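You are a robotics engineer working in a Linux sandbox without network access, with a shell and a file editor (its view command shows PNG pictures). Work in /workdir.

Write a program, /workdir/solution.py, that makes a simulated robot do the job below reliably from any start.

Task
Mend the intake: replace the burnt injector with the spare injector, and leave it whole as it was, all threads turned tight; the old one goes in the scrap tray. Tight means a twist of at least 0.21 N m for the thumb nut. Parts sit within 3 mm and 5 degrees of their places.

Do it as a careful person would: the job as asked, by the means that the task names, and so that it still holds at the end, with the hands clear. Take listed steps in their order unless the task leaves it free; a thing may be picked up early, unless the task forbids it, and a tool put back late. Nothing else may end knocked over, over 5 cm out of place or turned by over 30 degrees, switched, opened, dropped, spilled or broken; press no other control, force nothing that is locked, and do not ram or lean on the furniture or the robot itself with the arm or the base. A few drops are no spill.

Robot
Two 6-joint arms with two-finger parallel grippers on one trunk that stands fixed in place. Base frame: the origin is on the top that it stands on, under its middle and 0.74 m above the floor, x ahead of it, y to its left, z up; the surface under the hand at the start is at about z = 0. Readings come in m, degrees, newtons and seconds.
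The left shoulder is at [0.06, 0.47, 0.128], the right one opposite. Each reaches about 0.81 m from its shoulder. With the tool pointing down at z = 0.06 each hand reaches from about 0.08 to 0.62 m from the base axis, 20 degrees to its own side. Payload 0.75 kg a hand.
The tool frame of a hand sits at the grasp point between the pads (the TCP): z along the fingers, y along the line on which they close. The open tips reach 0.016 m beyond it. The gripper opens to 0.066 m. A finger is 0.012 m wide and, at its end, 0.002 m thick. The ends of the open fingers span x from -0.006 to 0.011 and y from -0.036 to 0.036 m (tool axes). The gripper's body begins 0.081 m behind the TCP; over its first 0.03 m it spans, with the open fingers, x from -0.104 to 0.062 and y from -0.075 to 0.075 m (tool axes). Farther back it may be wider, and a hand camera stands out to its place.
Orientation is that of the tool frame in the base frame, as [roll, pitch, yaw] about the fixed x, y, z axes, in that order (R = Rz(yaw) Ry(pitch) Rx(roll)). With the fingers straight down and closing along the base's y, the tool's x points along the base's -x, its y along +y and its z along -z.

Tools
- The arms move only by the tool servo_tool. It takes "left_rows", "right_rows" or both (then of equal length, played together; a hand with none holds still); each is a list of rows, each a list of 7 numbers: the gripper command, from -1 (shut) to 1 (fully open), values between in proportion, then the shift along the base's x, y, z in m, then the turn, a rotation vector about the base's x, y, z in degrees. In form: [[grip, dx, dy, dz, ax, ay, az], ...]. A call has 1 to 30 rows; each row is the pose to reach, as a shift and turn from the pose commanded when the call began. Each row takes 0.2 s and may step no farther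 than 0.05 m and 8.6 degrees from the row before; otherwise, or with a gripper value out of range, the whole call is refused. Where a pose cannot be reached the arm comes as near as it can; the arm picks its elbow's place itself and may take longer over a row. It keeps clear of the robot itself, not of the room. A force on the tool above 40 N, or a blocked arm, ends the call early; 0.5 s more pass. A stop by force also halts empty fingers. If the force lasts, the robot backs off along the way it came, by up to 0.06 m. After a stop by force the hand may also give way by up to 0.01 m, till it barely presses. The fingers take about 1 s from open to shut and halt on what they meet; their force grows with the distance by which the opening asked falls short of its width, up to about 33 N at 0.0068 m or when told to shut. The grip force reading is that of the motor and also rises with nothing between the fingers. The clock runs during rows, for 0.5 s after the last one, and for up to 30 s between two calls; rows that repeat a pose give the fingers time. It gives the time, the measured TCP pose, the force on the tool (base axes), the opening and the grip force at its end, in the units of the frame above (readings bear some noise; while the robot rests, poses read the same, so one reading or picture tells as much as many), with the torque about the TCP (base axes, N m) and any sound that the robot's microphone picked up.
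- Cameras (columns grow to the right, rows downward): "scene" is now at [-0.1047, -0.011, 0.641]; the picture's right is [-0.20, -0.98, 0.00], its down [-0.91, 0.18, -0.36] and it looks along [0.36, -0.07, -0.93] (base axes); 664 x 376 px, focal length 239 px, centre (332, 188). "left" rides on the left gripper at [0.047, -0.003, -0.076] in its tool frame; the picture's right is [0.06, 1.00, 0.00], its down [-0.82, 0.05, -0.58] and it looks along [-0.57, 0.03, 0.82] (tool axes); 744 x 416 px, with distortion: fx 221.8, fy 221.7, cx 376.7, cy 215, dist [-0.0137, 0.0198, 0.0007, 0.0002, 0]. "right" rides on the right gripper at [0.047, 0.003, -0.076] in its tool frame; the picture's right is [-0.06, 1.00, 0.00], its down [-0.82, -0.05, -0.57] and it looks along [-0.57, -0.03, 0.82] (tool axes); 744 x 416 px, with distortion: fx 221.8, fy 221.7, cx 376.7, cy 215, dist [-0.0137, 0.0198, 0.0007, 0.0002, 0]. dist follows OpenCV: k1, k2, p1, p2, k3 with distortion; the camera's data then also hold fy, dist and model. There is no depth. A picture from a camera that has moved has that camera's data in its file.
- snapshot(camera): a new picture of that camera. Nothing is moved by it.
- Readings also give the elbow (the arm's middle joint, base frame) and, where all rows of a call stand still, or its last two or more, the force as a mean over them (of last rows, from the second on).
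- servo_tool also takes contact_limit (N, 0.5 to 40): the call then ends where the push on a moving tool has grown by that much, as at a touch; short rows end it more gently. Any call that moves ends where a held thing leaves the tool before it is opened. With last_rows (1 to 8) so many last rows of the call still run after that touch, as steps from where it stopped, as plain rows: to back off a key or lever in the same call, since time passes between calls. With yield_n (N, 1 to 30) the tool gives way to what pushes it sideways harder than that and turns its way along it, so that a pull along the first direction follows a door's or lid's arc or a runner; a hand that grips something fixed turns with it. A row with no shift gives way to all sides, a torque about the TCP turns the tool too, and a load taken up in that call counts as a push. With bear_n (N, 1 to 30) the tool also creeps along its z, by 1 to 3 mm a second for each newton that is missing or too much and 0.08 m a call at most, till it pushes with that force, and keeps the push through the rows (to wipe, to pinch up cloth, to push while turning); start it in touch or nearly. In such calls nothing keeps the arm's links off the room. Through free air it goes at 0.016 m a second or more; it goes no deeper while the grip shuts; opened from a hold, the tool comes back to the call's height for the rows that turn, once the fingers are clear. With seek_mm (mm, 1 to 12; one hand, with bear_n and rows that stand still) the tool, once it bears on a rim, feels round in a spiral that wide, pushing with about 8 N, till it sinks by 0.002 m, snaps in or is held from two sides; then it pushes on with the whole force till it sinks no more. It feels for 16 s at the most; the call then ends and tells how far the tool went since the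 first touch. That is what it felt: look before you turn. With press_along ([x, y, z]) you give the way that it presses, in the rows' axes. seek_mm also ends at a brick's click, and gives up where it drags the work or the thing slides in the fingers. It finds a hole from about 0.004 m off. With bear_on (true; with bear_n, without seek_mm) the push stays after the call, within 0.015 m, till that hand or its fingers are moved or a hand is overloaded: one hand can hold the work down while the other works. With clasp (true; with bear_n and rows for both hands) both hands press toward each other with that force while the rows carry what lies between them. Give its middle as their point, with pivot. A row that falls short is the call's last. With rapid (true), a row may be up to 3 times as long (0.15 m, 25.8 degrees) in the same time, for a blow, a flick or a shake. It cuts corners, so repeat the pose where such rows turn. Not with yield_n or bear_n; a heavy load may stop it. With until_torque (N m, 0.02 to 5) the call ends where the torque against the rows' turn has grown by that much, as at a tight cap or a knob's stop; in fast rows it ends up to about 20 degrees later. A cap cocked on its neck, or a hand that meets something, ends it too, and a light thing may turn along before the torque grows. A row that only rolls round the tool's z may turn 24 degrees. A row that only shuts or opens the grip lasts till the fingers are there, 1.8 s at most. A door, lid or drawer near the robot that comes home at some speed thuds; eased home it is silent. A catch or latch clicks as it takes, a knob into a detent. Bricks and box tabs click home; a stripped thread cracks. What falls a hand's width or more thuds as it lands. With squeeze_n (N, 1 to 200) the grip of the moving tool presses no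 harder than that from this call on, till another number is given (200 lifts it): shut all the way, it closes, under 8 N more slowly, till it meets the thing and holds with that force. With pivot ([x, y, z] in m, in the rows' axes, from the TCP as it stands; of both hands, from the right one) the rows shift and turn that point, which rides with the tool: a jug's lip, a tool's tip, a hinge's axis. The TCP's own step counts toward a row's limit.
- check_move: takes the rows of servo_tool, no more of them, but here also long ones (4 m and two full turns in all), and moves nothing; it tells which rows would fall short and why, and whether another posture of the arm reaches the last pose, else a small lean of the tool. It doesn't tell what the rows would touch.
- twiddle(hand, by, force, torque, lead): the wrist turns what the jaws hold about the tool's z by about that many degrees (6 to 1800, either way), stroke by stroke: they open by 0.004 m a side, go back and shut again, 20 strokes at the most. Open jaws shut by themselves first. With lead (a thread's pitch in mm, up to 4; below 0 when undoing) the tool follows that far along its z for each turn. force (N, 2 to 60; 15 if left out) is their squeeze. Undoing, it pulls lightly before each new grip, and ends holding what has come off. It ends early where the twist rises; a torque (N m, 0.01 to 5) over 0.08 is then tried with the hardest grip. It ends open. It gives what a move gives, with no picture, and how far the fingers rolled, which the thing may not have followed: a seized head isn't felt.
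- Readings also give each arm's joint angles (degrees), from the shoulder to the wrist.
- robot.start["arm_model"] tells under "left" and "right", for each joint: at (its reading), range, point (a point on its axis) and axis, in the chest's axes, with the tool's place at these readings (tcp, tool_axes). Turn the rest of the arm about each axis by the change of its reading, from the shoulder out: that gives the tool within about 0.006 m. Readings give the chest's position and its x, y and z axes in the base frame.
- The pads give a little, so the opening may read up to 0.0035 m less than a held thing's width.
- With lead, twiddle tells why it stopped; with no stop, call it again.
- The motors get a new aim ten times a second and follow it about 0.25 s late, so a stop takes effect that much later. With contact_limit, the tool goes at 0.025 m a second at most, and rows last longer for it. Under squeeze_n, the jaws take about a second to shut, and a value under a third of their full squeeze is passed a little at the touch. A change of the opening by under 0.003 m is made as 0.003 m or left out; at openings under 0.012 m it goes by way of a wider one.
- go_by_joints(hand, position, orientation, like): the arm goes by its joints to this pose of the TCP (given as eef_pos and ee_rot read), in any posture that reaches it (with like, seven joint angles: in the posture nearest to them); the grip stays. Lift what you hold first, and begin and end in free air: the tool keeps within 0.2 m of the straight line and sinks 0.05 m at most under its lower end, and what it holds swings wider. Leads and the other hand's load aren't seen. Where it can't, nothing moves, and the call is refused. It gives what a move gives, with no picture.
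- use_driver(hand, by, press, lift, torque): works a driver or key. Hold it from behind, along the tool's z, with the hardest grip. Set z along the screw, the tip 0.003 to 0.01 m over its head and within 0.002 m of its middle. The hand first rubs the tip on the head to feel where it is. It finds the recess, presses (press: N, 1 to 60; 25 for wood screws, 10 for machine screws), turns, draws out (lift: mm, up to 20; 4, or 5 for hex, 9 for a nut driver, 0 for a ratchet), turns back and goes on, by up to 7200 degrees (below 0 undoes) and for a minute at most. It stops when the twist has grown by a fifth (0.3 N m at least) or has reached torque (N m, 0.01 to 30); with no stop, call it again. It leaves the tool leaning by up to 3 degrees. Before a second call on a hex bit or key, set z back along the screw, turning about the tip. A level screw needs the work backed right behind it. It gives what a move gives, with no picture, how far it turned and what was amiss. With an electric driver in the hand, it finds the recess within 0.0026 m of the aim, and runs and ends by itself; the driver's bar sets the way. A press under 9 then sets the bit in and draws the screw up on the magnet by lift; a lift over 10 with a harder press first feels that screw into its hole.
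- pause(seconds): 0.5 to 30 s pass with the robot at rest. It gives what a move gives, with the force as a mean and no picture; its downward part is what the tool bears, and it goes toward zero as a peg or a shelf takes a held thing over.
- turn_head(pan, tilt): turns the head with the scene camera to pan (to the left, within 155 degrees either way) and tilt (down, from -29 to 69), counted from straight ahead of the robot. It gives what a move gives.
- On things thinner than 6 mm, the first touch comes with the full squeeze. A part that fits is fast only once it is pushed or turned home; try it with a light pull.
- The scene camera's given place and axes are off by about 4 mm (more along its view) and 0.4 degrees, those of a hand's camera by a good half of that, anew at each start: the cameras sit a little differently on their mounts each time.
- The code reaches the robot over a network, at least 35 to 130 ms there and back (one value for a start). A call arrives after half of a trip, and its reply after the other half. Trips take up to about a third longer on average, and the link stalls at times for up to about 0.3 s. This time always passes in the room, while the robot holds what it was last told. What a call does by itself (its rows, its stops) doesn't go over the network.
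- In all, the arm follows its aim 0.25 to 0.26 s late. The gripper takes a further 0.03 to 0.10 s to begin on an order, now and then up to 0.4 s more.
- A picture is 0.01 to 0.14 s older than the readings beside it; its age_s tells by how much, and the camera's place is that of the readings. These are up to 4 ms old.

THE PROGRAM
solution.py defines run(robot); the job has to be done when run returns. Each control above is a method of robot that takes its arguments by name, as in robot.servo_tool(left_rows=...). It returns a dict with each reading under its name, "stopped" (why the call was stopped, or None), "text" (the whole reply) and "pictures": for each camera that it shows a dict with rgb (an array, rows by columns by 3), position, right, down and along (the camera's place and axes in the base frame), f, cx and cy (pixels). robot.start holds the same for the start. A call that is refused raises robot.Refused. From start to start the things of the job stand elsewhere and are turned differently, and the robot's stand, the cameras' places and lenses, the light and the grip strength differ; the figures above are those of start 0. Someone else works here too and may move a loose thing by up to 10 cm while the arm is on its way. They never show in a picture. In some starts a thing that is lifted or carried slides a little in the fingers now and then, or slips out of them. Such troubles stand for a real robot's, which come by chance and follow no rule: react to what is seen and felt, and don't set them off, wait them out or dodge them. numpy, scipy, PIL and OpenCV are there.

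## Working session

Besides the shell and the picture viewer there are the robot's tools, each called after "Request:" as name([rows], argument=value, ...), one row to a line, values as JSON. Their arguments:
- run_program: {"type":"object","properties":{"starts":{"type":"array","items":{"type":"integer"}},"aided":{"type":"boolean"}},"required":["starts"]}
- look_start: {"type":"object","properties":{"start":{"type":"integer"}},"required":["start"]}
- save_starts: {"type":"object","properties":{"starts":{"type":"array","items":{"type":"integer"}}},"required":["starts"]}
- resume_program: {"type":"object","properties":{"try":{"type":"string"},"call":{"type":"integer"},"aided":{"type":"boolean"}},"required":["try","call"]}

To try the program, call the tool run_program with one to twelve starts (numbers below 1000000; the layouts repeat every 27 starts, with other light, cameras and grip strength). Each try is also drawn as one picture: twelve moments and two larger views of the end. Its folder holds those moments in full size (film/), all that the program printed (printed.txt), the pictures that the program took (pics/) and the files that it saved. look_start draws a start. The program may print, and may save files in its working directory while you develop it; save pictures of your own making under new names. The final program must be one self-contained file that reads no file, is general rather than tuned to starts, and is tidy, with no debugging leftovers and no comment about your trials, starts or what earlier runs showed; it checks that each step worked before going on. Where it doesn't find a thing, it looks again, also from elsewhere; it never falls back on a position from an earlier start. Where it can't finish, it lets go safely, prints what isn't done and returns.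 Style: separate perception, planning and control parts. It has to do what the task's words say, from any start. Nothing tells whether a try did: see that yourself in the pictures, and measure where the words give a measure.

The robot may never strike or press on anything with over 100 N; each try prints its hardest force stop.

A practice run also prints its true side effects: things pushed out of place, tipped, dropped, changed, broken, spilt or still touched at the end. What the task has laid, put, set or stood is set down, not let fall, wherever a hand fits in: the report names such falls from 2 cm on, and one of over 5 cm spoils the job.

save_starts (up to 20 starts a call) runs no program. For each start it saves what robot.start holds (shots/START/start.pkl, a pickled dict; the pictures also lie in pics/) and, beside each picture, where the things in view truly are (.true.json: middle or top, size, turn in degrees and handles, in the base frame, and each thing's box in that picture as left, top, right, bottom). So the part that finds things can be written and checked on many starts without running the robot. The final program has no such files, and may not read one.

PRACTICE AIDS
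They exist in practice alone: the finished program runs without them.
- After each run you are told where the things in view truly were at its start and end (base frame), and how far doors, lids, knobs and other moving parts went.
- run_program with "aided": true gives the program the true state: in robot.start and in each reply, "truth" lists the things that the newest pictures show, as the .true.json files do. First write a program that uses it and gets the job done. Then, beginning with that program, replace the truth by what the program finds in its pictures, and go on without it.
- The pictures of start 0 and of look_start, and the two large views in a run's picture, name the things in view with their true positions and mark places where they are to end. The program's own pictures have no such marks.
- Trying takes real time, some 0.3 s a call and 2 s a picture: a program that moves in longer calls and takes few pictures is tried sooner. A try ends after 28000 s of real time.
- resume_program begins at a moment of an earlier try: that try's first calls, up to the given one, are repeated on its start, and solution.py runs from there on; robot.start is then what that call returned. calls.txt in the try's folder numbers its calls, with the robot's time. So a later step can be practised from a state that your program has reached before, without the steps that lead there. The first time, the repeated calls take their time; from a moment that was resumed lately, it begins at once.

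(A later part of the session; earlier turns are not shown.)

Request:
run_program(starts=[72,73,74,75,76,78,79,83,84,86,91,94], aided=true)

```text
start 72: the program ran to its end; ended at 560 s after 346 calls; force stops 0; side effects: none; picture: runs/028_start72/film.png
truly, at the start (base frame, m): spare injector middle [0.009, 0.131, 0.034], turned -41.0 degrees; fuel cap middle [0.12, 0.045, 0.133], turned -90.0 degrees; thumb nut middle [0.12, 0.014, 0.143], turned -90.0 degrees; burnt injector middle [0.113, 0.05, 0.1], turned -90.0 degrees; intake scrap top [0.052, -0.163, 0.004], turned -91.0 degrees; injector change leaflet middle [0.357, 0.072, 0.133], turned -75.0 degrees; scrap tray middle [0.052, -0.163, 0.023], turned -91.0 degrees
truly, at the end (base frame, m): spare injector middle [0.113, 0.05, 0.1], turned -90.0 degrees; fuel cap middle [0.12, 0.044, 0.133], turned -90.0 degrees; thumb nut middle [0.12, 0.014, 0.143], turned -101.0 degrees; burnt injector middle [0.044, -0.163, 0.038], turned -91.0 degrees; intake scrap top [0.052, -0.163, 0.004], turned -91.0 degrees
[136] DROP burnt injector carry 1 lift row 7/9
[139] Setback while trying to put the burnt injector in the tray: the part slipped out of the fingers.
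[343] The intake is mended.

start 73: the program ran to its end; ended at 242 s after 125 calls; force stops 7, the hardest at 68 N; side effects: intake nut is still touched; picture: runs/028_start73/film.png
truly, at the start (base frame, m): spare injector middle [0.147, 0.202, 0.034], turned -52.0 degrees; fuel cap middle [0.12, 0.045, 0.133], turned -90.0 degrees; thumb nut middle [0.12, 0.014, 0.143], turned -90.0 degrees; burnt injector middle [0.113, 0.05, 0.1], turned -90.0 degrees; intake scrap top [0.038, -0.206, 0.004], turned -121.0 degrees; injector change leaflet middle [0.389, 0.095, 0.133], turned -77.0 degrees; scrap tray middle [0.038, -0.206, 0.023], turned -121.0 degrees
truly, at the end (base frame, m): spare injector middle [0.147, 0.202, 0.034], turned -52.0 degrees; thumb nut middle [-0.012, 0.233, 0.016], turned 49.0 degrees; injector change leaflet middle [0.389, 0.095, 0.133], turned -77.0 degrees
[101] Setback while trying to set the thumb nut aside: stopped in row 3 (left hand): the force on the tool passed it
[105] Setback while trying to set the thumb nut aside: stopped in row 3 (left hand): the force on the tool passed it
[109] Setback while trying to set the thumb nut aside: stopped in row 3 (left hand): the force on the tool passed it
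[113] Setback while trying to set the thumb nut aside: stopped in row 3 (left hand): the force on the tool passed it
[117] Setback while trying to set the thumb nut aside: stopped in row 2 (left hand): the force on the tool passed it
[121] Setback while trying to set the thumb nut aside: stopped in row 3 (left hand): the force on the tool passed it
[125] Setback while trying to set the thumb nut aside: stopped in row 3 (left hand): the force on the tool passed it
[125] Stopped: there is no place for the thumb nut. Not done: set the thumb nut aside; take the fuel cap off; put th
[125] The hands could not be taken clear: there is no place for the thumb nut.

start 74: the program ran to its end; ended at 510 s after 314 calls; force stops 0; side effects: none; picture: runs/028_start74/film.png
truly, at the start (base frame, m): spare injector middle [0.127, 0.135, 0.034], turned 69.0 degrees; fuel cap middle [0.12, 0.045, 0.133], turned -90.0 degrees; thumb nut middle [0.12, 0.014, 0.143], turned -90.0 degrees; burnt injector middle [0.113, 0.05, 0.1], turned -90.0 degrees; intake scrap top [0.109, -0.209, 0.004], turned -56.0 degrees; injector change leaflet middle [0.36, -0.014, 0.133], turned -89.0 degrees; scrap tray middle [0.109, -0.209, 0.023], turned -56.0 degrees
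truly, at the end (base frame, m): spare injector middle [0.113, 0.05, 0.1], turned -90.0 degrees; fuel cap middle [0.12, 0.045, 0.133], turned -90.0 degrees; thumb nut middle [0.12, 0.014, 0.143], turned -84.0 degrees; burnt injector middle [0.104, -0.204, 0.038], turned -77.0 degrees; intake scrap top [0.109, -0.209, 0.004], turned -56.0 degrees
[140] DROP burnt injector carry 1 over row 0/3
[143] Setback while trying to put the burnt injector in the tray: the part slipped out of the fingers.
[311] The intake is mended.

start 75: the program ran to its end; ended at 621 s after 392 calls; force stops 0; side effects: none; picture: runs/028_start75/film.png
truly, at the start (base frame, m): spare injector middle [0.183, 0.142, 0.034], turned 173.0 degrees; fuel cap middle [0.12, 0.045, 0.133], turned -90.0 degrees; thumb nut middle [0.12, 0.014, 0.143], turned -90.0 degrees; burnt injector middle [0.113, 0.05, 0.1], turned -90.0 degrees; intake scrap top [0.036, -0.186, 0.004], turned -115.0 degrees; injector change leaflet middle [0.38, -0.079, 0.133], turned -75.0 degrees; scrap tray middle [0.036, -0.186, 0.023], turned -115.0 degrees
truly, at the end (base frame, m): spare injector middle [0.113, 0.05, 0.1], turned -90.0 degrees; fuel cap middle [0.12, 0.044, 0.133], turned -90.0 degrees; thumb nut middle [0.12, 0.014, 0.143], turned -95.0 degrees; burnt injector middle [0.029, -0.189, 0.038], turned -85.0 degrees; intake scrap top [0.036, -0.186, 0.004], turned -115.0 degrees
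[153] DROP spare injector carry 1 travel row 12/15
[156] Setback while trying to fit the spare injector: the part slipped out of the fingers.
[389] The intake is mended.

start 76: the program ran to its end; ended at 627 s after 386 calls; force stops 0; side effects: none; picture: runs/028_start76/film.png
truly, at the start (base frame, m): spare injector middle [0.017, 0.144, 0.034], turned 168.0 degrees; fuel cap middle [0.12, -0.055, 0.133], turned -90.0 degrees; thumb nut middle [0.12, -0.086, 0.143], turned -90.0 degrees; burnt injector middle [0.113, -0.05, 0.1], turned -90.0 degrees; intake scrap top [0.059, -0.241, 0.004], turned -63.0 degrees; scrap tray middle [0.059, -0.241, 0.023], turned -63.0 degrees
truly, at the end (base frame, m): spare injector middle [0.113, -0.05, 0.1], turned -90.0 degrees; fuel cap middle [0.12, -0.055, 0.133], turned -90.0 degrees; thumb nut middle [0.12, -0.086, 0.143], turned -107.0 degrees; burnt injector middle [0.052, -0.242, 0.038], turned -93.0 degrees; intake scrap top [0.059, -0.241, 0.004], turned -63.0 degrees
[174] DROP spare injector carry 1 travel row 7/21
[177] Setback while trying to fit the spare injector: the part slipped out of the fingers.
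[383] The intake is mended.

start 78: the program ran to its end; ended at 597 s after 391 calls; force stops 1, the hardest at 46 N; side effects: none; picture: runs/028_start78/film.png
truly, at the start (base frame, m): spare injector middle [0.104, 0.109, 0.037], turned -109.0 degrees; fuel cap middle [0.12, -0.055, 0.133], turned -90.0 degrees; thumb nut middle [0.12, -0.086, 0.143], turned -90.0 degrees; burnt injector middle [0.113, -0.05, 0.1], turned -90.0 degrees; intake scrap top [0.023, -0.224, 0.004], turned -75.0 degrees; scrap tray middle [0.023, -0.224, 0.023], turned -75.0 degrees
truly, at the end (base frame, m): spare injector middle [0.113, -0.05, 0.1], turned -91.0 degrees; fuel cap middle [0.12, -0.056, 0.133], turned -91.0 degrees; thumb nut middle [0.12, -0.086, 0.144], turned -142.0 degrees; burnt injector middle [0.015, -0.226, 0.038], turned -75.0 degrees; intake scrap top [0.023, -0.224, 0.004], turned -75.0 degrees
[103] Setback while trying to set the thumb nut aside: the part won't go down.
[112] Setback while trying to set the thumb nut aside: the part won't go down.
[147] Setback while trying to set the fuel cap aside: the part won't go down.
[156] Setback while trying to set the fuel cap aside: stopped in row 1 (right hand): the force on the tool passed it
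[179] DROP burnt injector carry 1 lift row 3/10
[182] Setback while trying to put the burnt injector in the tray: the part slipped out of the fingers.
[388] The intake is mended.

start 79: the program ran to its end; ended at 556 s after 237 calls; force stops 0; side effects: none; picture: runs/028_start79/film.png
truly, at the start (base frame, m): spare injector middle [-0.001, 0.251, 0.034], turned 164.0 degrees; fuel cap middle [0.12, 0.045, 0.133], turned -90.0 degrees; thumb nut middle [0.12, 0.014, 0.143], turned -90.0 degrees; burnt injector middle [0.113, 0.05, 0.1], turned -90.0 degrees; intake scrap top [0.173, -0.251, 0.004], turned -59.0 degrees; injector change leaflet middle [0.296, 0.114, 0.133], turned -87.0 degrees; scrap tray middle [0.173, -0.251, 0.023], turned -59.0 degrees
truly, at the end (base frame, m): spare injector middle [0.137, 0.024, 0.077], turned -18.0 degrees; fuel cap middle [0.134, -0.128, 0.012], turned -90.0 degrees; thumb nut middle [-0.024, 0.16, 0.016], turned -89.0 degrees; burnt injector middle [0.167, -0.247, 0.038], turned -119.0 degrees; intake scrap top [0.173, -0.251, 0.004], turned -59.0 degrees; scrap tray middle [0.173, -0.251, 0.023], turned -59.0 degrees
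[163] DROP spare injector carry 1 over row 0/2
[166] Setback while trying to fit the spare injector: the part slipped out of the fingers.
[177] Setback while trying to fit the spare injector: no hand can take the spare injector.
[183] Setback while trying to fit the spare injector: no hand can take the spare injector.
[191] Setback while trying to fit the spare injector: no hand can take the spare injector.
[199] Setback while trying to fit the spare injector: no hand can take the spare injector.
[206] Setback while trying to fit the spare injector: no hand can take the spare injector.
[213] Setback while trying to fit the spare injector: no hand can take the spare injector.
[220] Setback while trying to fit the spare injector: no hand can take the spare injector.
[228] Setback while trying to fit the spare injector: no hand can take the spare injector.
[235] Setback while trying to fit the spare injector: no hand can take the spare injector.
[235] Stopped: could not fit the spare injector. Not done: fit the spare injector and the fuel cap; turn the thumb n

start 83: the program ran to its end; ended at 634 s after 390 calls; force stops 0; side effects: none; picture: runs/028_start83/film.png
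truly, at the start (base frame, m): spare injector middle [0.061, 0.229, 0.034], turned -28.0 degrees; fuel cap middle [0.12, -0.055, 0.133], turned -90.0 degrees; thumb nut middle [0.12, -0.086, 0.143], turned -90.0 degrees; burnt injector middle [0.113, -0.05, 0.1], turned -90.0 degrees; intake scrap top [0.024, -0.244, 0.004], turned -51.0 degrees; injector change leaflet middle [0.385, -0.115, 0.133], turned -96.0 degrees; scrap tray middle [0.024, -0.244, 0.023], turned -51.0 degrees
truly, at the end (base frame, m): spare injector middle [0.113, -0.05, 0.1], turned -92.0 degrees; fuel cap middle [0.12, -0.055, 0.133], turned -90.0 degrees; thumb nut middle [0.12, -0.086, 0.143], turned -115.0 degrees; burnt injector middle [0.024, -0.249, 0.038], turned 9.0 degrees; intake scrap top [0.024, -0.244, 0.004], turned -51.0 degrees
[102] Setback while trying to undo the thumb nut: the part slipped out of the fingers.
[172] DROP burnt injector carry 1 lift row 7/9
[175] Setback while trying to put the burnt injector in the tray: the part slipped out of the fingers.
[387] The intake is mended.

start 84: the program ran to its end; ended at 668 s after 437 calls; force stops 0; side effects: none; picture: runs/028_start84/film.png
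truly, at the start (base frame, m): spare injector middle [0.534, -0.063, 0.034], turned 57.0 degrees; fuel cap middle [0.38, 0.055, 0.133], turned 90.0 degrees; thumb nut middle [0.38, 0.086, 0.143], turned 90.0 degrees; burnt injector middle [0.387, 0.05, 0.1], turned 90.0 degrees; intake scrap top [0.392, 0.319, 0.004], turned 98.0 degrees; injector change leaflet middle [0.177, -0.042, 0.133], turned 90.0 degrees; scrap tray middle [0.392, 0.319, 0.023], turned 98.0 degrees
truly, at the end (base frame, m): spare injector middle [0.387, 0.05, 0.1], turned 88.0 degrees; fuel cap middle [0.38, 0.056, 0.133], turned 90.0 degrees; thumb nut middle [0.38, 0.086, 0.144], turned 144.0 degrees; burnt injector middle [0.399, 0.322, 0.038], turned 129.0 degrees; intake scrap top [0.392, 0.319, 0.004], turned 98.0 degrees; scrap tray middle [0.392, 0.319, 0.023], turned 98.0 degrees
[174] DROP spare injector carry 1 travel row 4/9
[177] Setback while trying to fit the spare injector: the part slipped out of the fingers.
[434] The intake is mended.

start 86: the program ran to its end; ended at 588 s after 283 calls; force stops 1, the hardest at 40 N; side effects: intake burnt was dropped, not set down; picture: runs/028_start86/film.png
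truly, at the start (base frame, m): spare injector middle [0.346, -0.319, 0.034], turned 99.0 degrees; fuel cap middle [0.38, -0.145, 0.133], turned 90.0 degrees; thumb nut middle [0.38, -0.114, 0.143], turned 90.0 degrees; burnt injector middle [0.387, -0.15, 0.1], turned 90.0 degrees; intake scrap top [0.404, 0.162, 0.004], turned 101.0 degrees; injector change leaflet middle [0.194, -0.148, 0.133], turned 87.0 degrees; scrap tray middle [0.404, 0.162, 0.023], turned 101.0 degrees
truly, at the end (base frame, m): spare injector middle [0.346, -0.319, 0.034], turned 99.0 degrees; fuel cap middle [0.319, -0.44, 0.012], turned -10.0 degrees; thumb nut middle [0.466, -0.289, 0.016], turned -13.0 degrees; burnt injector middle [0.582, 0.043, 0.009], turned -13.0 degrees; intake scrap top [0.403, 0.163, 0.004], turned 101.0 degrees; injector change leaflet middle [0.194, -0.148, 0.133], turned 87.0 degrees
[105] Setback while trying to set the thumb nut aside: the part won't go down.
[114] Setback while trying to set the thumb nut aside: the part won't go down.
[152] Setback while trying to set the fuel cap aside: the part won't go down.
[162] Setback while trying to set the fuel cap aside: the part won't go down.
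[172] Setback while trying to set the fuel cap aside: the part won't go down.
[180] Setback while trying to set the fuel cap aside: stopped in row 1 (right hand): the force on the tool passed it
[220] DROP burnt injector carry 1 travel row 9/22
[223] Setback while trying to put the burnt injector in the tray: the part slipped out of the fingers.
[231] Setback while trying to put the burnt injector in the tray: no hand can take the burnt injector.
[237] Setback while trying to put the burnt injector in the tray: no hand can take the burnt injector.
[243] Setback while trying to put the burnt injector in the tray: no hand can take the burnt injector.
[249] Setback while trying to put the burnt injector in the tray: no hand can take the burnt injector.
[255] Setback while trying to put the burnt injector in the tray: no hand can take the burnt injector.
[261] Setback while trying to put the burnt injector in the tray: no hand can take the burnt injector.
[267] Setback while trying to put the burnt injector in the tray: no hand can take the burnt injector.
[274] Setback while trying to put the burnt injector in the tray: no hand can take the burnt injector.
[281] Setback while trying to put the burnt injector in the tray: no hand can take the burnt injector.
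[281] Stopped: could not put the burnt injector in the tray. Not done: put the burnt injector in the tray; fit the s

start 91: the program ran to its end; ended at 644 s after 391 calls; force stops 0; side effects: none; picture: runs/028_start91/film.png
truly, at the start (base frame, m): spare injector middle [0.188, 0.04, 0.034], turned -87.0 degrees; fuel cap middle [0.03, 0.105, 0.133], turned 90.0 degrees; thumb nut middle [0.03, 0.136, 0.143], turned 90.0 degrees; burnt injector middle [0.037, 0.1, 0.1], turned 90.0 degrees; intake scrap top [0.118, 0.255, 0.004], turned 87.0 degrees; scrap tray middle [0.118, 0.255, 0.023], turned 87.0 degrees
truly, at the end (base frame, m): spare injector middle [0.037, 0.1, 0.1], turned 88.0 degrees; fuel cap middle [0.03, 0.105, 0.133], turned 90.0 degrees; thumb nut middle [0.03, 0.136, 0.143], turned -89.0 degrees; burnt injector middle [0.14, 0.266, 0.013], turned 165.0 degrees; intake scrap top [0.118, 0.255, 0.004], turned 87.0 degrees; scrap tray middle [0.118, 0.255, 0.023], turned 87.0 degrees
[134] DROP burnt injector carry 1 over row 0/3
[137] Setback while trying to put the burnt injector in the tray: the part slipped out of the fingers.
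[215] Setback while trying to fit the thumb nut: the thumb nut isn't where it was.
[388] The intake is mended.

start 94: the program ran to its end; ended at 525 s after 362 calls; force stops 0; side effects: none; picture: runs/028_start94/film.png
truly, at the start (base frame, m): spare injector middle [0.093, 0.036, 0.034], turned -63.0 degrees; fuel cap middle [0.03, 0.105, 0.133], turned 90.0 degrees; thumb nut middle [0.03, 0.136, 0.143], turned 90.0 degrees; burnt injector middle [0.037, 0.1, 0.1], turned 90.0 degrees; intake scrap top [0.111, 0.254, 0.004], turned 74.0 degrees; scrap tray middle [0.111, 0.254, 0.023], turned 74.0 degrees
truly, at the end (base frame, m): spare injector middle [0.037, 0.1, 0.1], turned 90.0 degrees; fuel cap middle [0.03, 0.105, 0.133], turned 90.0 degrees; thumb nut middle [0.03, 0.136, 0.143], turned 160.0 degrees; burnt injector middle [0.123, 0.253, 0.013], turned 153.0 degrees; intake scrap top [0.112, 0.254, 0.004], turned 73.0 degrees; scrap tray middle [0.112, 0.254, 0.023], turned 73.0 degrees
[171] DROP burnt injector carry 1 over row 0/3
[174] Setback while trying to put the burnt injector in the tray: the part slipped out of the fingers.
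[359] The intake is mended.
```

```bash
cd /workdir/runs && sed -n '/\[ 8[0-9] /,$p' 028_start73/dbg.txt | cut -c1-220 | head -90
```

```text
[ 80  166]   shut True 26.4 32.8 [113.4  16.1 187.9]
[ 82  170]   turn False j7 159 rise 5.4 F [ 0.1 -6.1  3.1] Tz -0.06 TRUE [120.  14. 149.] y28.0 t0
[ 84  172]   free False
[ 89  179]   look#16 0.58/536 True [-0.  -0.5 -0.2] [-0.   0.  -0.1]
[ 91  182]   settle [-2.1 -2.8 10.5] [ 1.7  0.8 -0.3] [0.9 0.4 0.5]
[ 92  183]   shut True 26.8 32.9 [114.2  15.1 192.6]
[ 94  187]   turn False j7 159 rise 6.3 F [0.1 2.1 1.1] Tz -0.04 TRUE [120.  14. 149.] y-12.0 t0
[ 95  188]   free True
[ 96  190] SPOT [ 20. 200.   0.] y0.0 t0.0 lean 0   1.5s
[ 98  196]   look#17 0.30/123 0.66/154 True [ 1.8 12.2  3.6] [ 1.7 -0.4  0.9]
[ 98  196]   inhand True 0.69/82 0.68/84 [ 0.5 -0.   1.3] [0.  0.3 0. ] [ 21.2 215.   26.2] y0.7 t1.4 TRUE [ 29. 215.  20.] y-90.0 t0
[100  198]   look#18 0.35/93 0.60/88 True [-1.1  3.   2.8] [0.5 0.2 0.6]
[100  198]   inhand True 0.22/69 0.61/84 [ -0.9  -0.1 -11.8] [-0.1 -0.6  3. ] [ 20.4 202.5  21.7] y-2.4 t0.5 TRUE [ 29. 203.  16.] y-88.0 t0
[101  201]   STOP stopped in row 3 (left hand): the force on the tool passed its limit at 47 N (the readings
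[101  201] Setback while trying to set the thumb nut aside: stopped in row 3 (left hand): the force on the tool passed its limit at 47 N (the readings are from after the stop); the commanded pose is now the measured one.
[101  201] SPOT [ 20. 200.   0.] y-45.0 t0.0 lean 0   1.5s
[104  206]   look#19 0.55/248 True [-0.7  2.8  1.8] [ 0.1 -0.2  0.3]
[104  206]   inhand True 0.29/74 0.58/86 [ 0.2  0.1 -6.3] [-0.1  0.1 -1.7] [ 21.3 199.1  22.9] y-43.2 t0.2 TRUE [ 30. 200.  16.] y-130.0 t1
[105  208]   STOP stopped in row 3 (left hand): the force on the tool passed its limit at 68 N (the readings
[105  208] Setback while trying to set the thumb nut aside: stopped in row 3 (left hand): the force on the tool passed its limit at 68 N (the readings are from after the stop); the commanded pose is now the measured one.
[105  208] SPOT [ 20. 200.   0.] y-90.0 t0.0 lean 0   1.6s
[108  213]   look#20 0.48/188 True [0.  0.5 0.3] [-0.2 -0.1 -0.2]
[108  213]   inhand True 0.54/87 0.56/87 [ 0.2  0.  -0.1] [-0.1  0.6 -0. ] [ 15.2 202.6  20.2] y-90.6 t0.7 TRUE [ 24. 204.  16.] y-177.0 t0
[109  215]   STOP stopped in row 3 (left hand): the force on the tool passed its limit at 53 N (the readings
[109  215] Setback while trying to set the thumb nut aside: stopped in row 3 (left hand): the force on the tool passed its limit at 53 N (the readings are from after the stop); the commanded pose is now the measured one.
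[109  215] SPOT [ 20. 200.   0.] y-135.0 t0.0 lean 0   1.8s
[112  220]   look#21 0.63/58 True [0.2 1.  1.2] [-0.4 -0.3 -0.3]
[112  220]   inhand True 0.54/87 0.54/89 [ 0.2  0.  -0.2] [ 0.   0.3 -0.1] [ 18.4 202.   20.9] y-135.6 t0.3 TRUE [ 26. 202.  16.] y139.0 t1
[113  222]   STOP stopped in row 3 (left hand): the force on the tool passed its limit at 48 N (the readings
[113  222] Setback while trying to set the thumb nut aside: stopped in row 3 (left hand): the force on the tool passed its limit at 48 N (the readings are from after the stop); the commanded pose is now the measured one.
[113  222] SPOT [ 20. 200.   0.] y180.0 t0.0 lean 1   1.8s
[116  227]   look#22 0.43/46 False [0. 0. 0.] [0. 0. 0.]
[116  227]   inhand True 0.50/86 0.52/80 [0.1 0.  0. ] [-0.   0.3 -0. ] [ 23.8 201.9  20. ] y-179.8 t0.4 TRUE [ 31. 202.  16.] y94.0 t0
[117  228]   STOP stopped in row 2 (left hand): the force on the tool passed its limit at 62 N (the readings
[117  228] Setback while trying to set the thumb nut aside: stopped in row 2 (left hand): the force on the tool passed its limit at 62 N (the readings are from after the stop); the commanded pose is now the measured one.
[117  228] SPOT [ 20. 200.   0.] y135.0 t0.0 lean 1   1.9s
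[120  234]   look#23 0.73/158 True [-1.1 -0.1  5.4] [0.7 1.3 0.2]
[120  234]   inhand True 0.53/87 0.53/88 [ 0.   0.1 -0.1] [ 0.  -0.1 -0.1] [ 22.7 197.1  25.2] y136.0 t1.1 TRUE [ 31. 197.  16.] y50.0 t0
[121  235]   STOP stopped in row 3 (left hand): the force on the tool passed its limit at 59 N (the readings
[121  235] Setback while trying to set the thumb nut aside: stopped in row 3 (left hand): the force on the tool passed its limit at 59 N (the readings are from after the stop); the commanded pose is now the measured one.
[121  235] SPOT [-20. 240.   0.] y135.0 t0.0 lean 1   2.0s
[124  240]   look#24 0.00/0 False [0. 0. 0.] [0. 0. 0.]
[124  240]   inhand True 0.56/89 0.56/88 [ 0.   0.  -0.2] [-0.  -0.1 -0. ] [-19.6 234.   22.8] y135.3 t1.7 TRUE [-12. 233.  16.] y49.0 t2
[125  242]   STOP stopped in row 3 (left hand): the force on the tool passed its limit at 56 N (the readings
[125  242] Setback while trying to set the thumb nut aside: stopped in row 3 (left hand): the force on the tool passed its limit at 56 N (the readings are from after the stop); the commanded pose is now the measured one.
[125  242] SPOT None None STOPOVER  4.5s
[125  242] SPOT None None STOPOVER  1.5s
[125  242] Stopped: there is no place for the thumb nut. Not done: set the thumb nut aside; take the fuel cap off; put the burnt injector in the tray; fit the spare injector and the fuel cap; turn the thumb nut on tight.
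[125  242] SPOT None None STOPOVER  3.8s
[125  242] SPOT None None STOPOVER  1.6s
[125  242] The hands could not be taken clear: there is no place for the thumb nut.
[125  242] cpu 86 s, looks 25
```

```bash
cd /workdir/runs && sed -n '/\[ 9[0-9] /,/\[17[0-9] /p' 028_start78/dbg.txt | cut -c1-220 | head -110
```

```text
[ 90  182]   shut True 26.4 33.3 [113.8 -85.1 179. ]
[ 92  186]   turn False j7 -159 rise 6.3 F [1.3 5.9 1.3] Tz -0.07 TRUE [120. -86. 150.] y-18.0 t0
[ 93  187]   free True
[ 94  189] SPOT [260. -80.   0.] y180.0 t0.0 lean 0   1.3s
[ 96  193]   look#17 0.33/309 0.33/306 False [0. 0. 0.] [0. 0. 0.]
[ 96  193]   inhand True 0.65/80 0.65/83 [ 0.3 -0.1 -0.3] [-0.   0.3  0.1] [261.2 -79.7  19.9] y-179.6 t0.4 TRUE [267. -89.  24.] y-78.0 t1
[ 98  196]   look#18 0.32/267 0.34/263 False [0. 0. 0.] [0. 0. 0.]
[ 98  196]   inhand True 0.57/80 0.56/81 [ 0.1 -0.  -0.2] [-0.   0.   0.1] [261.4 -79.7  11.1] y179.9 t0.2 TRUE [267. -89.  16.] y-79.0 t0
[101  200]   settle [1.3 0.2 6.1] [1.3 0.2 6. ] [1.4 0.2 6. ] [1.4 0.2 6. ]
[102  200]   press True from [ 1.4  0.2 11. ] to [ 1.5  0.5 11. ] F [ -5.4 -12.6  19.7]
[103  201] Setback while trying to set the thumb nut aside: the part won't go down.
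[103  201] SPOT [260. -80.   0.] y135.0 t0.0 lean 0   1.3s
[105  206]   look#19 0.60/259 True [-2.9 -6.3  0.4] [-0.5 -0.2  0.1]
[105  206]   inhand True 0.62/80 0.61/80 [0.3 0.1 0.5] [ 0.   0.  -0.1] [255.2 -89.7  12. ] y135.4 t1.3 TRUE [263. -92.  16.] y-121.0 t1
[107  208]   look#20 0.58/305 True [-0.3 -0.4 -0. ] [ 0. -0. -0.]
[107  208]   inhand True 0.60/80 0.59/81 [ 0.3  0.  -0.2] [-0.   0.7  0. ] [260.8 -77.1  11.8] y134.8 t0.8 TRUE [269. -80.  16.] y-122.0 t0
[110  211]   settle [0.3 2.7 6.8] [0.7 3.1 6.7] [0.6 3.  6.6] [0.7 3.  6.6]
[111  212]   press True from [ 0.7  3.  11.6] to [ 0.7  3.  11.6] F [-2.4 -3.9 22.9]
[112  213] Setback while trying to set the thumb nut aside: the part won't go down.
[112  213] SPOT [260. -80.   0.] y90.0 t0.0 lean 1   1.6s
[114  217]   look#21 0.25/121 0.26/116 False [0. 0. 0.] [0. 0. 0.]
[114  217]   inhand True 0.64/83 0.64/83 [ 0.1  0.  -0.3] [-0.1  0.4  0. ] [259.2 -82.4  12.3] y90.1 t1.0 TRUE [266. -86.  16.] y-166.0 t1
[116  220]   look#22 0.22/107 0.26/116 False [0. 0. 0.] [0. 0. 0.]
[116  220]   inhand True 0.63/83 0.63/82 [ 0.2  0.  -0.1] [-0.   0.6 -0.1] [260.4 -80.   12. ] y90.1 t0.5 TRUE [267. -83.  16.] y-166.0 t1
[119  223]   settle [0.4 0.3 7. ] [0.8 3.4 5.2] [1.  5.1 3.9] [0.6 2.6 1.7]
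[121  225]   press True from [0.6 2.6 6.7] to [0.6 2.2 5.4] F [-3.5 -5.2 34.5]
[125  228]   look#23 0.23/142 0.27/143 False [0. 0. 0.] [0. 0. 0.]
[125  228]   track thumb nut True [260.4 -79.8  11.3] y90.0 t0.0 0.49/80 0.87/78 TRUE [268. -83.  16.] y-166.0 t0
[125  228] TRANSFER fuel cap ('right', 'lean 0', 'yaw 90', 0.022, 0.013, 0.0) 2.2s
[128  236]   look#24 0.64/727 True [ 0.1  0.1 -0.2] [-0.2  0.2  0.1]
[128  236]   track fuel cap True [113.4 -49.  133.9] y-0.0 t0.0 0.74/124 TRUE [120. -55. 133.] y-90.0 t0
[128  236]   track fuel cap True [113.4 -49.1 134. ] y-0.0 t0.0 0.74/126 TRUE [120. -55. 133.] y-90.0 t0
[131  241]   settle [ 0.3 -2.9 -0.8] [  1.3   2.5 -16.6] [-1.7 -3.5 15.9] [ -0.8   1.1 -10.4]
[133  242]   look#25 0.64/673 True [-0.1 -0.7 -0.3] [-0.1  0.   0.1]
[133  242]   track fuel cap True [113.5 -48.9 133.8] y-0.2 t0.0 0.71/127 TRUE [120. -55. 133.] y-90.0 t0
[133  242]   track fuel cap True [113.5 -48.9 133.8] y-0.1 t0.0 0.70/128 TRUE [120. -55. 133.] y-90.0 t0
[133  242]   settle [-0.1 -0.8  3. ]
[135  245]   look#26 0.58/626 True [-0.2 -1.1 -0. ] [-0.1  0.  -0. ]
[135  245]   track fuel cap True [113.4 -48.8 133.6] y-0.0 t0.0 0.66/136 TRUE [120. -55. 133.] y-90.0 t0
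[135  245]   track fuel cap True [113.4 -48.8 133.6] y-0.0 t0.0 0.66/135 TRUE [120. -55. 133.] y-90.0 t0
[136  247]   settle [-1.1 -1.2 -3.1] [ 0.2 -0.7 -1.2]
[137  248]   shut True 20.7 32.6 [113.9 -46.5 154.2]
[138  251] SPOT [ 260. -200.    0.] y-45.0 t0.0 lean 1   1.9s
[140  256]   look#27 0.28/116 0.30/117 False [0. 0. 0.] [0. 0. 0.]
[140  256]   inhand True 0.72/162 0.73/165 [-0.8 -0.1  0.6] [-0.2 -2.7  0.3] [ 262.6 -197.1   20.7] y-45.7 t2.9 TRUE [ 267. -205.   22.] y-135.0 t3
[142  258]   look#28 0.37/88 0.37/89 True [-0.7  0.5  0.7] [0.2 0.1 0.1]
[142  258]   inhand True 0.80/159 0.80/161 [ 0.2  0.  -0. ] [-0.1  0.8 -0. ] [ 260.8 -198.2   10.7] y-45.1 t0.4 TRUE [ 266. -206.   12.] y-135.0 t1
[145  261]   settle [0.9 1.7 5.7] [1.7 2.9 5.6] [1.6 2.9 5.6] [1.7 2.9 5.3]
[146  262]   press True from [ 1.7  2.9 10.3] to [ 1.7  2.9 10.4] F [ 0.5  2.8 25.3]
[147  263] Setback while trying to set the fuel cap aside: the part won't go down.
[147  263] SPOT [ 180. -240.    0.] y-45.0 t0.0 lean 3   1.7s
[149  267]   look#29 0.29/53 0.33/53 False [0. 0. 0.] [0. 0. 0.]
[149  267]   inhand True 0.72/159 0.72/157 [ 0.3  0.  -0.4] [0.  0.5 0. ] [ 178.1 -243.5   18.4] y-45.5 t0.8 TRUE [ 184. -253.   22.] y-135.0 t1
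[151  269]   look#30 0.21/57 0.31/57 False [0. 0. 0.] [0. 0. 0.]
[151  269]   inhand True 0.74/159 0.76/161 [ 0.2 -0.1 -0.4] [ 0.1 -0.3 -0. ] [ 178.4 -241.1    8. ] y-44.5 t0.5 TRUE [ 184. -251.   12.] y-134.0 t0
[154  273]   settle [-1.5 -0.9  3. ] [0.1 1.8 1.3] [0.2 1.9 1.2] [0.2 1.9 1.2]
[156  274]   STOP stopped in row 1 (right hand): the force on the tool passed its limit at 46 N (the reading
[156  274] Setback while trying to set the fuel cap aside: stopped in row 1 (right hand): the force on the tool passed its limit at 46 N (the readings are from after the stop); the commanded pose is now the measured one.
[156  274] SPOT [ 180. -240.    0.] y-90.0 t0.0 lean 2   1.6s
[159  279]   look#31 0.29/40 False [0. 0. 0.] [0. 0. 0.]
[159  279]   inhand True 0.69/163 0.75/159 [ 1.   0.1 -3.8] [ 0.1  0.9 -0.4] [ 180.7 -236.4   26.2] y-89.6 t1.2 TRUE [ 185. -242.   30.] y-180.0 t1
[161  281]   look#32 0.20/21 False [0. 0. 0.] [0. 0. 0.]
[161  281]   inhand True 0.74/157 0.73/158 [-0.1  0.  -0.1] [-0.  -0.4 -0. ] [ 179.9 -240.7    7.9] y-89.8 t0.5 TRUE [ 183. -247.   12.] y-180.0 t0
[164  285]   settle [-0.1 -0.5  2.9] [-0.  -0.5  2.9] [-0.1 -0.4  2.9] [-0.2 -0.4  2.8]
[165  286]   press True from [-0.2 -0.4  7.8] to [-0.1 -0.4  7.8] F [-6.7 -6.8 30.3]
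[169  290]   look#33 0.23/55 0.35/55 True [2.5 0.7 0.6] [-0.1 -0.2 -0.7]
[169  290]   track fuel cap True [ 182.9 -239.1    8.5] y-89.1 t0.0 0.90/146 TRUE [ 184. -245.   12.] y-179.0 t0
[169  290] TRANSFER burnt injector ('right', 'lean 0', 'yaw 0', 0.0196, 0.013, 0.0) 0.1s
[172  295]   look#34 0.61/1002 True [-1.1 -0.4 -0.1] [0.1 0.  0.2]
```

```bash
cd /workdir/runs && for s in 73 78 86 79; do grep "find#.* intake " 028_start$s/dbg.txt | cut -c1-100; done; echo; sed -n '/DROP/,$p' 028_start79/dbg.txt | cut -c1-220 | head -40; echo;  sed -n '/DROP/,$p' 028_start86/dbg.txt | cut -c1-220 | head -30
```

```text
[  4   10]   find#0 intake 0.58 [122.8  45.   -0.1] y0.1 t0.0 0.58/645 0.22/668 0.17/586 0.17/566 0.
[  6   27]   find#1 intake 0.0 [122.8  45.   -0.1] y0.1 t0.0 0.56/578 0.17/315 0.19/411 0.23/179 0.0
[  8   34]   find#2 intake 0.59 [113.2  42.   11.7] y0.2 t0.0 0.60/632 0.00/0 0.27/129 0.32/215 0.00
[ 10   42]   find#3 intake 0.63 [113.9  51.6  23.9] y0.5 t0.0 0.64/377 0.14/31 0.15/252 0.06/43 0.10
[  4    7]   find#0 intake 0.57 [117.8 -49.2   0.1] y-0.2 t0.0 0.58/675 0.22/675 0.17/612 0.16/420 0
[  6   24]   find#1 intake 0.58 [113.5 -48.7  12.2] y0.0 t0.0 0.58/587 0.00/0 0.00/0 0.15/225 0.19/2
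[  8   32]   find#2 intake 0.0 [113.5 -48.7  12.2] y0.0 t0.0 0.50/629 0.00/0 0.00/0 0.21/220 0.11/21
[ 10   42]   find#3 intake 0.0 [113.5 -48.7  12.2] y0.0 t0.0 0.15/201 0.13/205 0.13/212 0.08/438 0.0
[ 12   50]   find#4 intake 0.0 [113.5 -48.7  12.2] y0.0 t0.0  
[  4    8]   find#0 intake 0.5 [ 376.7 -147.7    0. ] y-179.6 t0.0 0.50/435 0.09/546 0.14/521 0.10/3
[  6   23]   find#1 intake 0.0 [ 376.7 -147.7    0. ] y-179.6 t0.0 0.13/661 0.16/563 0.18/514 0.11/7
[  8   31]   find#2 intake 0.0 [ 376.7 -147.7    0. ] y-179.6 t0.0  
[ 10   35]   find#3 intake 0.0 [ 376.7 -147.7    0. ] y-179.6 t0.0 0.13/574 0.17/491 0.12/440 0.08/5
[ 12   43]   find#4 intake 0.62 [ 366.  -144.6   12.3] y-179.1 t0.0 0.62/225 0.00/0 0.17/568 0.12/55
[  4    8]   find#0 intake 0.65 [126.1  50.3  -0. ] y0.0 t0.0 0.65/499 0.24/469 0.24/510 0.20/423 0.

[163  274] DROP spare injector carry 1 over row 0/2
[166  282] Setback while trying to fit the spare injector: the part slipped out of the fingers.
[167  282]   look#32 0.69/967 True [-0.1 -0.3 -0. ] [-0. -0. -0.]
[167  282]   track spare injector True [144.6   1.   12. ] y-110.8 t0.0 0.52/49 0.57/61 TRUE [137.  24.  77.] y-18.0 t67
[167  282]   find#32 spare injector 0.54 [144.6   1.   12. ] y-110.8 t0.0 0.23/126 0.25/146 0.54/50 0.37/75 0.52/19 0.26/29 0.48/23 0.55/20 0.52/49 0.57/61 TRUE [137.  24.  77.] y-18.0 t67
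[170  290]   look#33 0.47/458 True [0.5 0.1 0.1] [ 0.1 -0.1  0.1]
[170  290]   track spare injector True [134.8 -13.7  21.7] y-37.7 t90.0 0.44/38 0.55/37 TRUE [137.  24.  77.] y-18.0 t67
[170  290]   find#33 spare injector 0.37 [134.8 -13.7  21.7] y-37.7 t90.0 0.00/0 0.00/0 0.27/82 0.33/35 0.31/43 0.48/22 0.44/38 0.37/39 0.44/38 0.55/37 TRUE [137.  24.  77.] y-18.0 t67
[174  308]   look#34 0.48/606 True [ 0.9 -0.4 -0.5] [-0.  0.  0.]
[174  308]   track spare injector True [141.3  79.5  31.6] y-11.8 t103.3 0.50/39 0.84/38 TRUE [137.  24.  77.] y-18.0 t67
[174  308]   find#34 spare injector 0.41 [141.3  79.5  31.6] y-11.8 t103.3 0.00/0 0.00/0 0.06/100 0.06/104 0.32/57 0.47/39 0.24/61 0.46/23 0.50/39 0.84/38 TRUE [137.  24.  77.] y-18.0 t67
[177  325]   look#35 0.57/558 True [ 0.2 -0.3  0.1] [ 0.1 -0.3  0. ]
[177  325]   find#35 spare injector 0.0 [141.3  79.5  31.6] y-11.8 t103.3 0.00/0 0.00/0 0.31/68 0.21/45 0.54/8 0.55/16 0.57/9 0.46/16 TRUE [137.  24.  77.] y-18.0 t67
[177  325] TRANSFER spare injector None 1.2s
[177  325] Setback while trying to fit the spare injector: no hand can take the spare injector.
[179  332]   look#36 0.59/605 True [-0.3 -0.2  0. ] [-0.1 -0.1  0. ]
[179  332]   track spare injector True [178.3  54.6  21.7] y-30.6 t90.0 0.79/23 0.77/26 TRUE [137.  24.  77.] y-18.0 t67
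[179  332]   find#36 spare injector 0.41 [178.3  54.6  21.7] y-30.6 t90.0 0.00/0 0.00/0 0.31/52 0.29/55 0.91/10 0.77/25 0.80/8 0.60/8 0.79/23 0.77/26 TRUE [137.  24.  77.] y-18.0 t67
[181  342]   look#37 0.59/656 True [ 0.8  0.8 -0.4] [-0.3 -0.3  0. ]
[181  342]   find#37 spare injector 0.0 [178.3  54.6  21.7] y-30.6 t90.0 0.00/0 0.00/0 0.20/117 0.27/103 0.36/84 0.35/81 0.24/78 0.35/99 TRUE [137.  24.  77.] y-18.0 t67
[183  349]   look#38 0.61/875 True [0.5 0.5 0.3] [-0.3 -0.2  0.1]
[183  349]   find#38 spare injector 0.0 [178.3  54.6  21.7] y-30.6 t90.0 0.00/0 0.00/0 0.23/113 0.29/86 0.41/88 0.31/88 0.42/90 0.37/91 TRUE [137.  24.  77.] y-18.0 t67
[183  349] TRANSFER spare injector None 1.1s
[183  349] Setback while trying to fit the spare injector: no hand can take the spare injector.
[185  356]   look#39 0.60/961 True [ 0.5 -0.1  0.4] [-0.3 -0.1 -0.1]
[185  356]   track spare injector True [128.1  60.4  22.5] y-0.2 t90.0 0.48/49 0.60/49 TRUE [137.  24.  77.] y-18.0 t67
[185  356]   find#39 spare injector 0.48 [128.1  60.4  22.5] y-0.2 t90.0 0.25/134 0.19/179 0.22/96 0.20/76 0.51/42 0.48/49 0.42/39 0.32/65 0.48/49 0.60/49 TRUE [137.  24.  77.] y-18.0 t67
[189  375]   look#40 0.59/557 True [-0.4 -0.6  0.1] [ 0.2  0.2 -0. ]
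[189  375]   track spare injector True [160.4  69.6  21.6] y166.4 t90.0 0.62/51 TRUE [137.  24.  77.] y-18.0 t67
[189  375]   find#40 spare injector 0.58 [160.4  69.6  21.6] y166.4 t90.0 0.00/0 0.00/0 0.30/42 0.30/68 0.57/58 0.49/56 0.58/52 0.67/19 0.62/51 TRUE [137.  24.  77.] y-18.0 t67
[191  382]   look#41 0.40/435 0.40/437 True [-0.   0.4  0.9] [ 0.4 -0.1 -0. ]
[191  382]   find#41 spare injector 0.0 [160.4  69.6  21.6] y166.4 t90.0 0.00/0 0.00/0 0.28/90 0.26/29 0.00/0 0.00/0 0.00/0 0.00/0 TRUE [137.  24.  77.] y-18.0 t67
[191  382] TRANSFER spare injector None 1.1s
[191  382] Setback while trying to fit the spare injector: no hand can take the spare injector.
[193  389]   look#42 0.61/762 True [-0.3 -0.   0.1] [0.1 0.1 0. ]
[193  389]   track spare injector True [140.7   3.1  12. ] y-123.9 t0.0 0.41/53 0.46/54 TRUE [137.  24.  77.] y-18.0 t67
[193  389]   find#42 spare injector 0.42 [140.7   3.1  12. ] y-123.9 t0.0 0.00/0 0.00/0 0.42/63 0.24/96 0.28/45 0.40/39 0.55/33 0.25/84 0.41/53 0.46/54 TRUE [137.  24.  77.] y-18.0 t67
[196  405]   look#43 0.63/680 True [0.3 0.6 0.4] [-0.1 -0.2 -0.1]
[196  405]   track spare injector True [139.   48.1  21.7] y-4.7 t90.0 0.45/65 0.39/66 TRUE [137.  24.  77.] y-18.0 t67
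[196  405]   find#43 spare injector 0.44 [139.   48.1  21.7] y-4.7 t90.0 0.00/0 0.00/0 0.23/88 0.17/114 0.44/64 0.26/56 0.30/79 0.25/83 0.45/65 0.39/66 TRUE [137.  24.  77.] y-18.0 t67

[220  375] DROP burnt injector carry 1 travel row 9/22
[223  387] Setback while trying to put the burnt injector in the tray: the part slipped out of the fingers.
[224  387]   look#44 0.51/284 True [ 4.6  0.7 -0.6] [0.1 0.2 0.6]
[224  387]   track burnt injector True [574.9  64.    9.6] y167.2 t90.0 0.48/149 0.48/148 TRUE [582.  43.   9.] y-13.0 t90
[224  387]   find#44 burnt injector 0.47 [574.9  64.    9.6] y167.2 t90.0 0.00/0 0.00/0 0.18/183 0.24/195 0.39/126 0.35/163 0.48/147 0.38/144 0.48/149 0.48/148 TRUE [582.  43.   9.] y-13.0 t90
[227  397]   look#45 0.59/59 True [ 0.4  0.5 -1.1] [ 0.4 -0.4  0.2]
[227  397]   track burnt injector True [566.8  84.6  20.2] y169.9 t90.0 0.41/174 0.63/175 TRUE [582.  43.   9.] y-13.0 t90
[227  397]   find#45 burnt injector 0.4 [566.8  84.6  20.2] y169.9 t90.0 0.00/0 0.00/0 0.17/147 0.18/169 0.32/163 0.31/180 0.40/174 0.26/185 0.41/174 0.63/175 TRUE [582.  43.   9.] y-13.0 t90
[229  406]   look#46 0.36/112 0.40/111 True [-2.5  1.   0. ] [ 0.  -0.  -0.2]
[229  406]   find#46 burnt injector 0.0 [566.8  84.6  20.2] y169.9 t90.0 0.00/0 0.00/0 0.00/0 0.48/24 0.30/169 0.32/151 0.31/142 0.32/166 TRUE [582.  43.   9.] y-13.0 t90
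[231  413]   look#47 0.00/0 False [0. 0. 0.] [0. 0. 0.]
[231  413]   find#47 burnt injector 0.0 [566.8  84.6  20.2] y169.9 t90.0 0.00/0 0.00/0 0.17/189 0.22/191 0.32/150 0.28/161 0.37/135 0.29/155 TRUE [582.  43.   9.] y-13.0 t90
[231  413] TRANSFER burnt injector None 1.0s
[231  413] Setback while trying to put the burnt injector in the tray: no hand can take the burnt injector.
[233  419]   look#48 0.00/0 False [0. 0. 0.] [0. 0. 0.]
[233  419]   track burnt injector True [566.3  87.2  23.7] y167.9 t90.0 0.38/155 0.59/153 TRUE [582.  43.   9.] y-13.0 t90
[233  419]   find#48 burnt injector 0.36 [566.3  87.2  23.7] y167.9 t90.0 0.00/0 0.00/0 0.22/156 0.23/177 0.27/148 0.24/160 0.36/156 0.23/170 0.38/155 0.59/153 TRUE [582.  43.   9.] y-13.0 t90
[235  426]   look#49 0.31/105 0.35/103 True [-1.9  2.5  1.3] [-0.1 -0.3 -0.3]
[235  426]   find#49 burnt injector 0.0 [566.3  87.2  23.7] y167.9 t90.0 0.00/0 0.00/0 0.17/174 0.19/189 0.34/151 0.26/174 0.35/161 0.27/177 TRUE [582.  43.   9.] y-13.0 t90
[237  434]   look#50 0.59/696 True [ 1.3 -1.3  2. ] [ 0.3 -0.2 -0.2]
[237  434]   track burnt injector True [565.8  86.5  22.9] y169.1 t90.0 0.44/170 0.60/172 TRUE [582.  43.   9.] y-13.0 t90
[237  434]   find#50 burnt injector 0.4 [565.8  86.5  22.9] y169.1 t90.0 0.00/0 0.00/0 0.22/138 0.22/137 0.38/135 0.32/160 0.42/169 0.31/160 0.44/170 0.60/172 TRUE [582.  43.   9.] y-13.0 t90
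[237  434] TRANSFER burnt injector None 1.3s
[237  434] Setback while trying to put the burnt injector in the tray: no hand can take the burnt injector.
[239  440]   look#51 0.60/701 True [ 0.4 -0.1  0.4] [-0.  -0.2 -0.1]
[239  440]   track burnt injector True [566.9  79.2   5.4] y168.8 t81.7 0.46/172 0.59/168 TRUE [582.  43.   9.] y-13.0 t90
[239  440]   find#51 burnt injector 0.37 [566.9  79.2   5.4] y168.8 t81.7 0.00/0 0.00/0 0.21/143 0.20/136 0.36/144 0.31/151 0.40/167 0.28/163 0.46/172 0.59/168 TRUE [582.  43.   9.] y-13.0 t90
[241  448]   look#52 0.36/112 0.38/112 True [-1.3 -0.2  0.7] [-0.1  0.3 -0.2]
[241  448]   find#52 burnt injector 0.0 [566.9  79.2   5.4] y168.8 t81.7 0.00/0 0.00/0 0.15/177 0.12/187 0.31/149 0.25/166 0.31/156 0.29/174 TRUE [582.  43.   9.] y-13.0 t90
[243  454]   look#53 0.00/0 False [0. 0. 0.] [0. 0. 0.]
```

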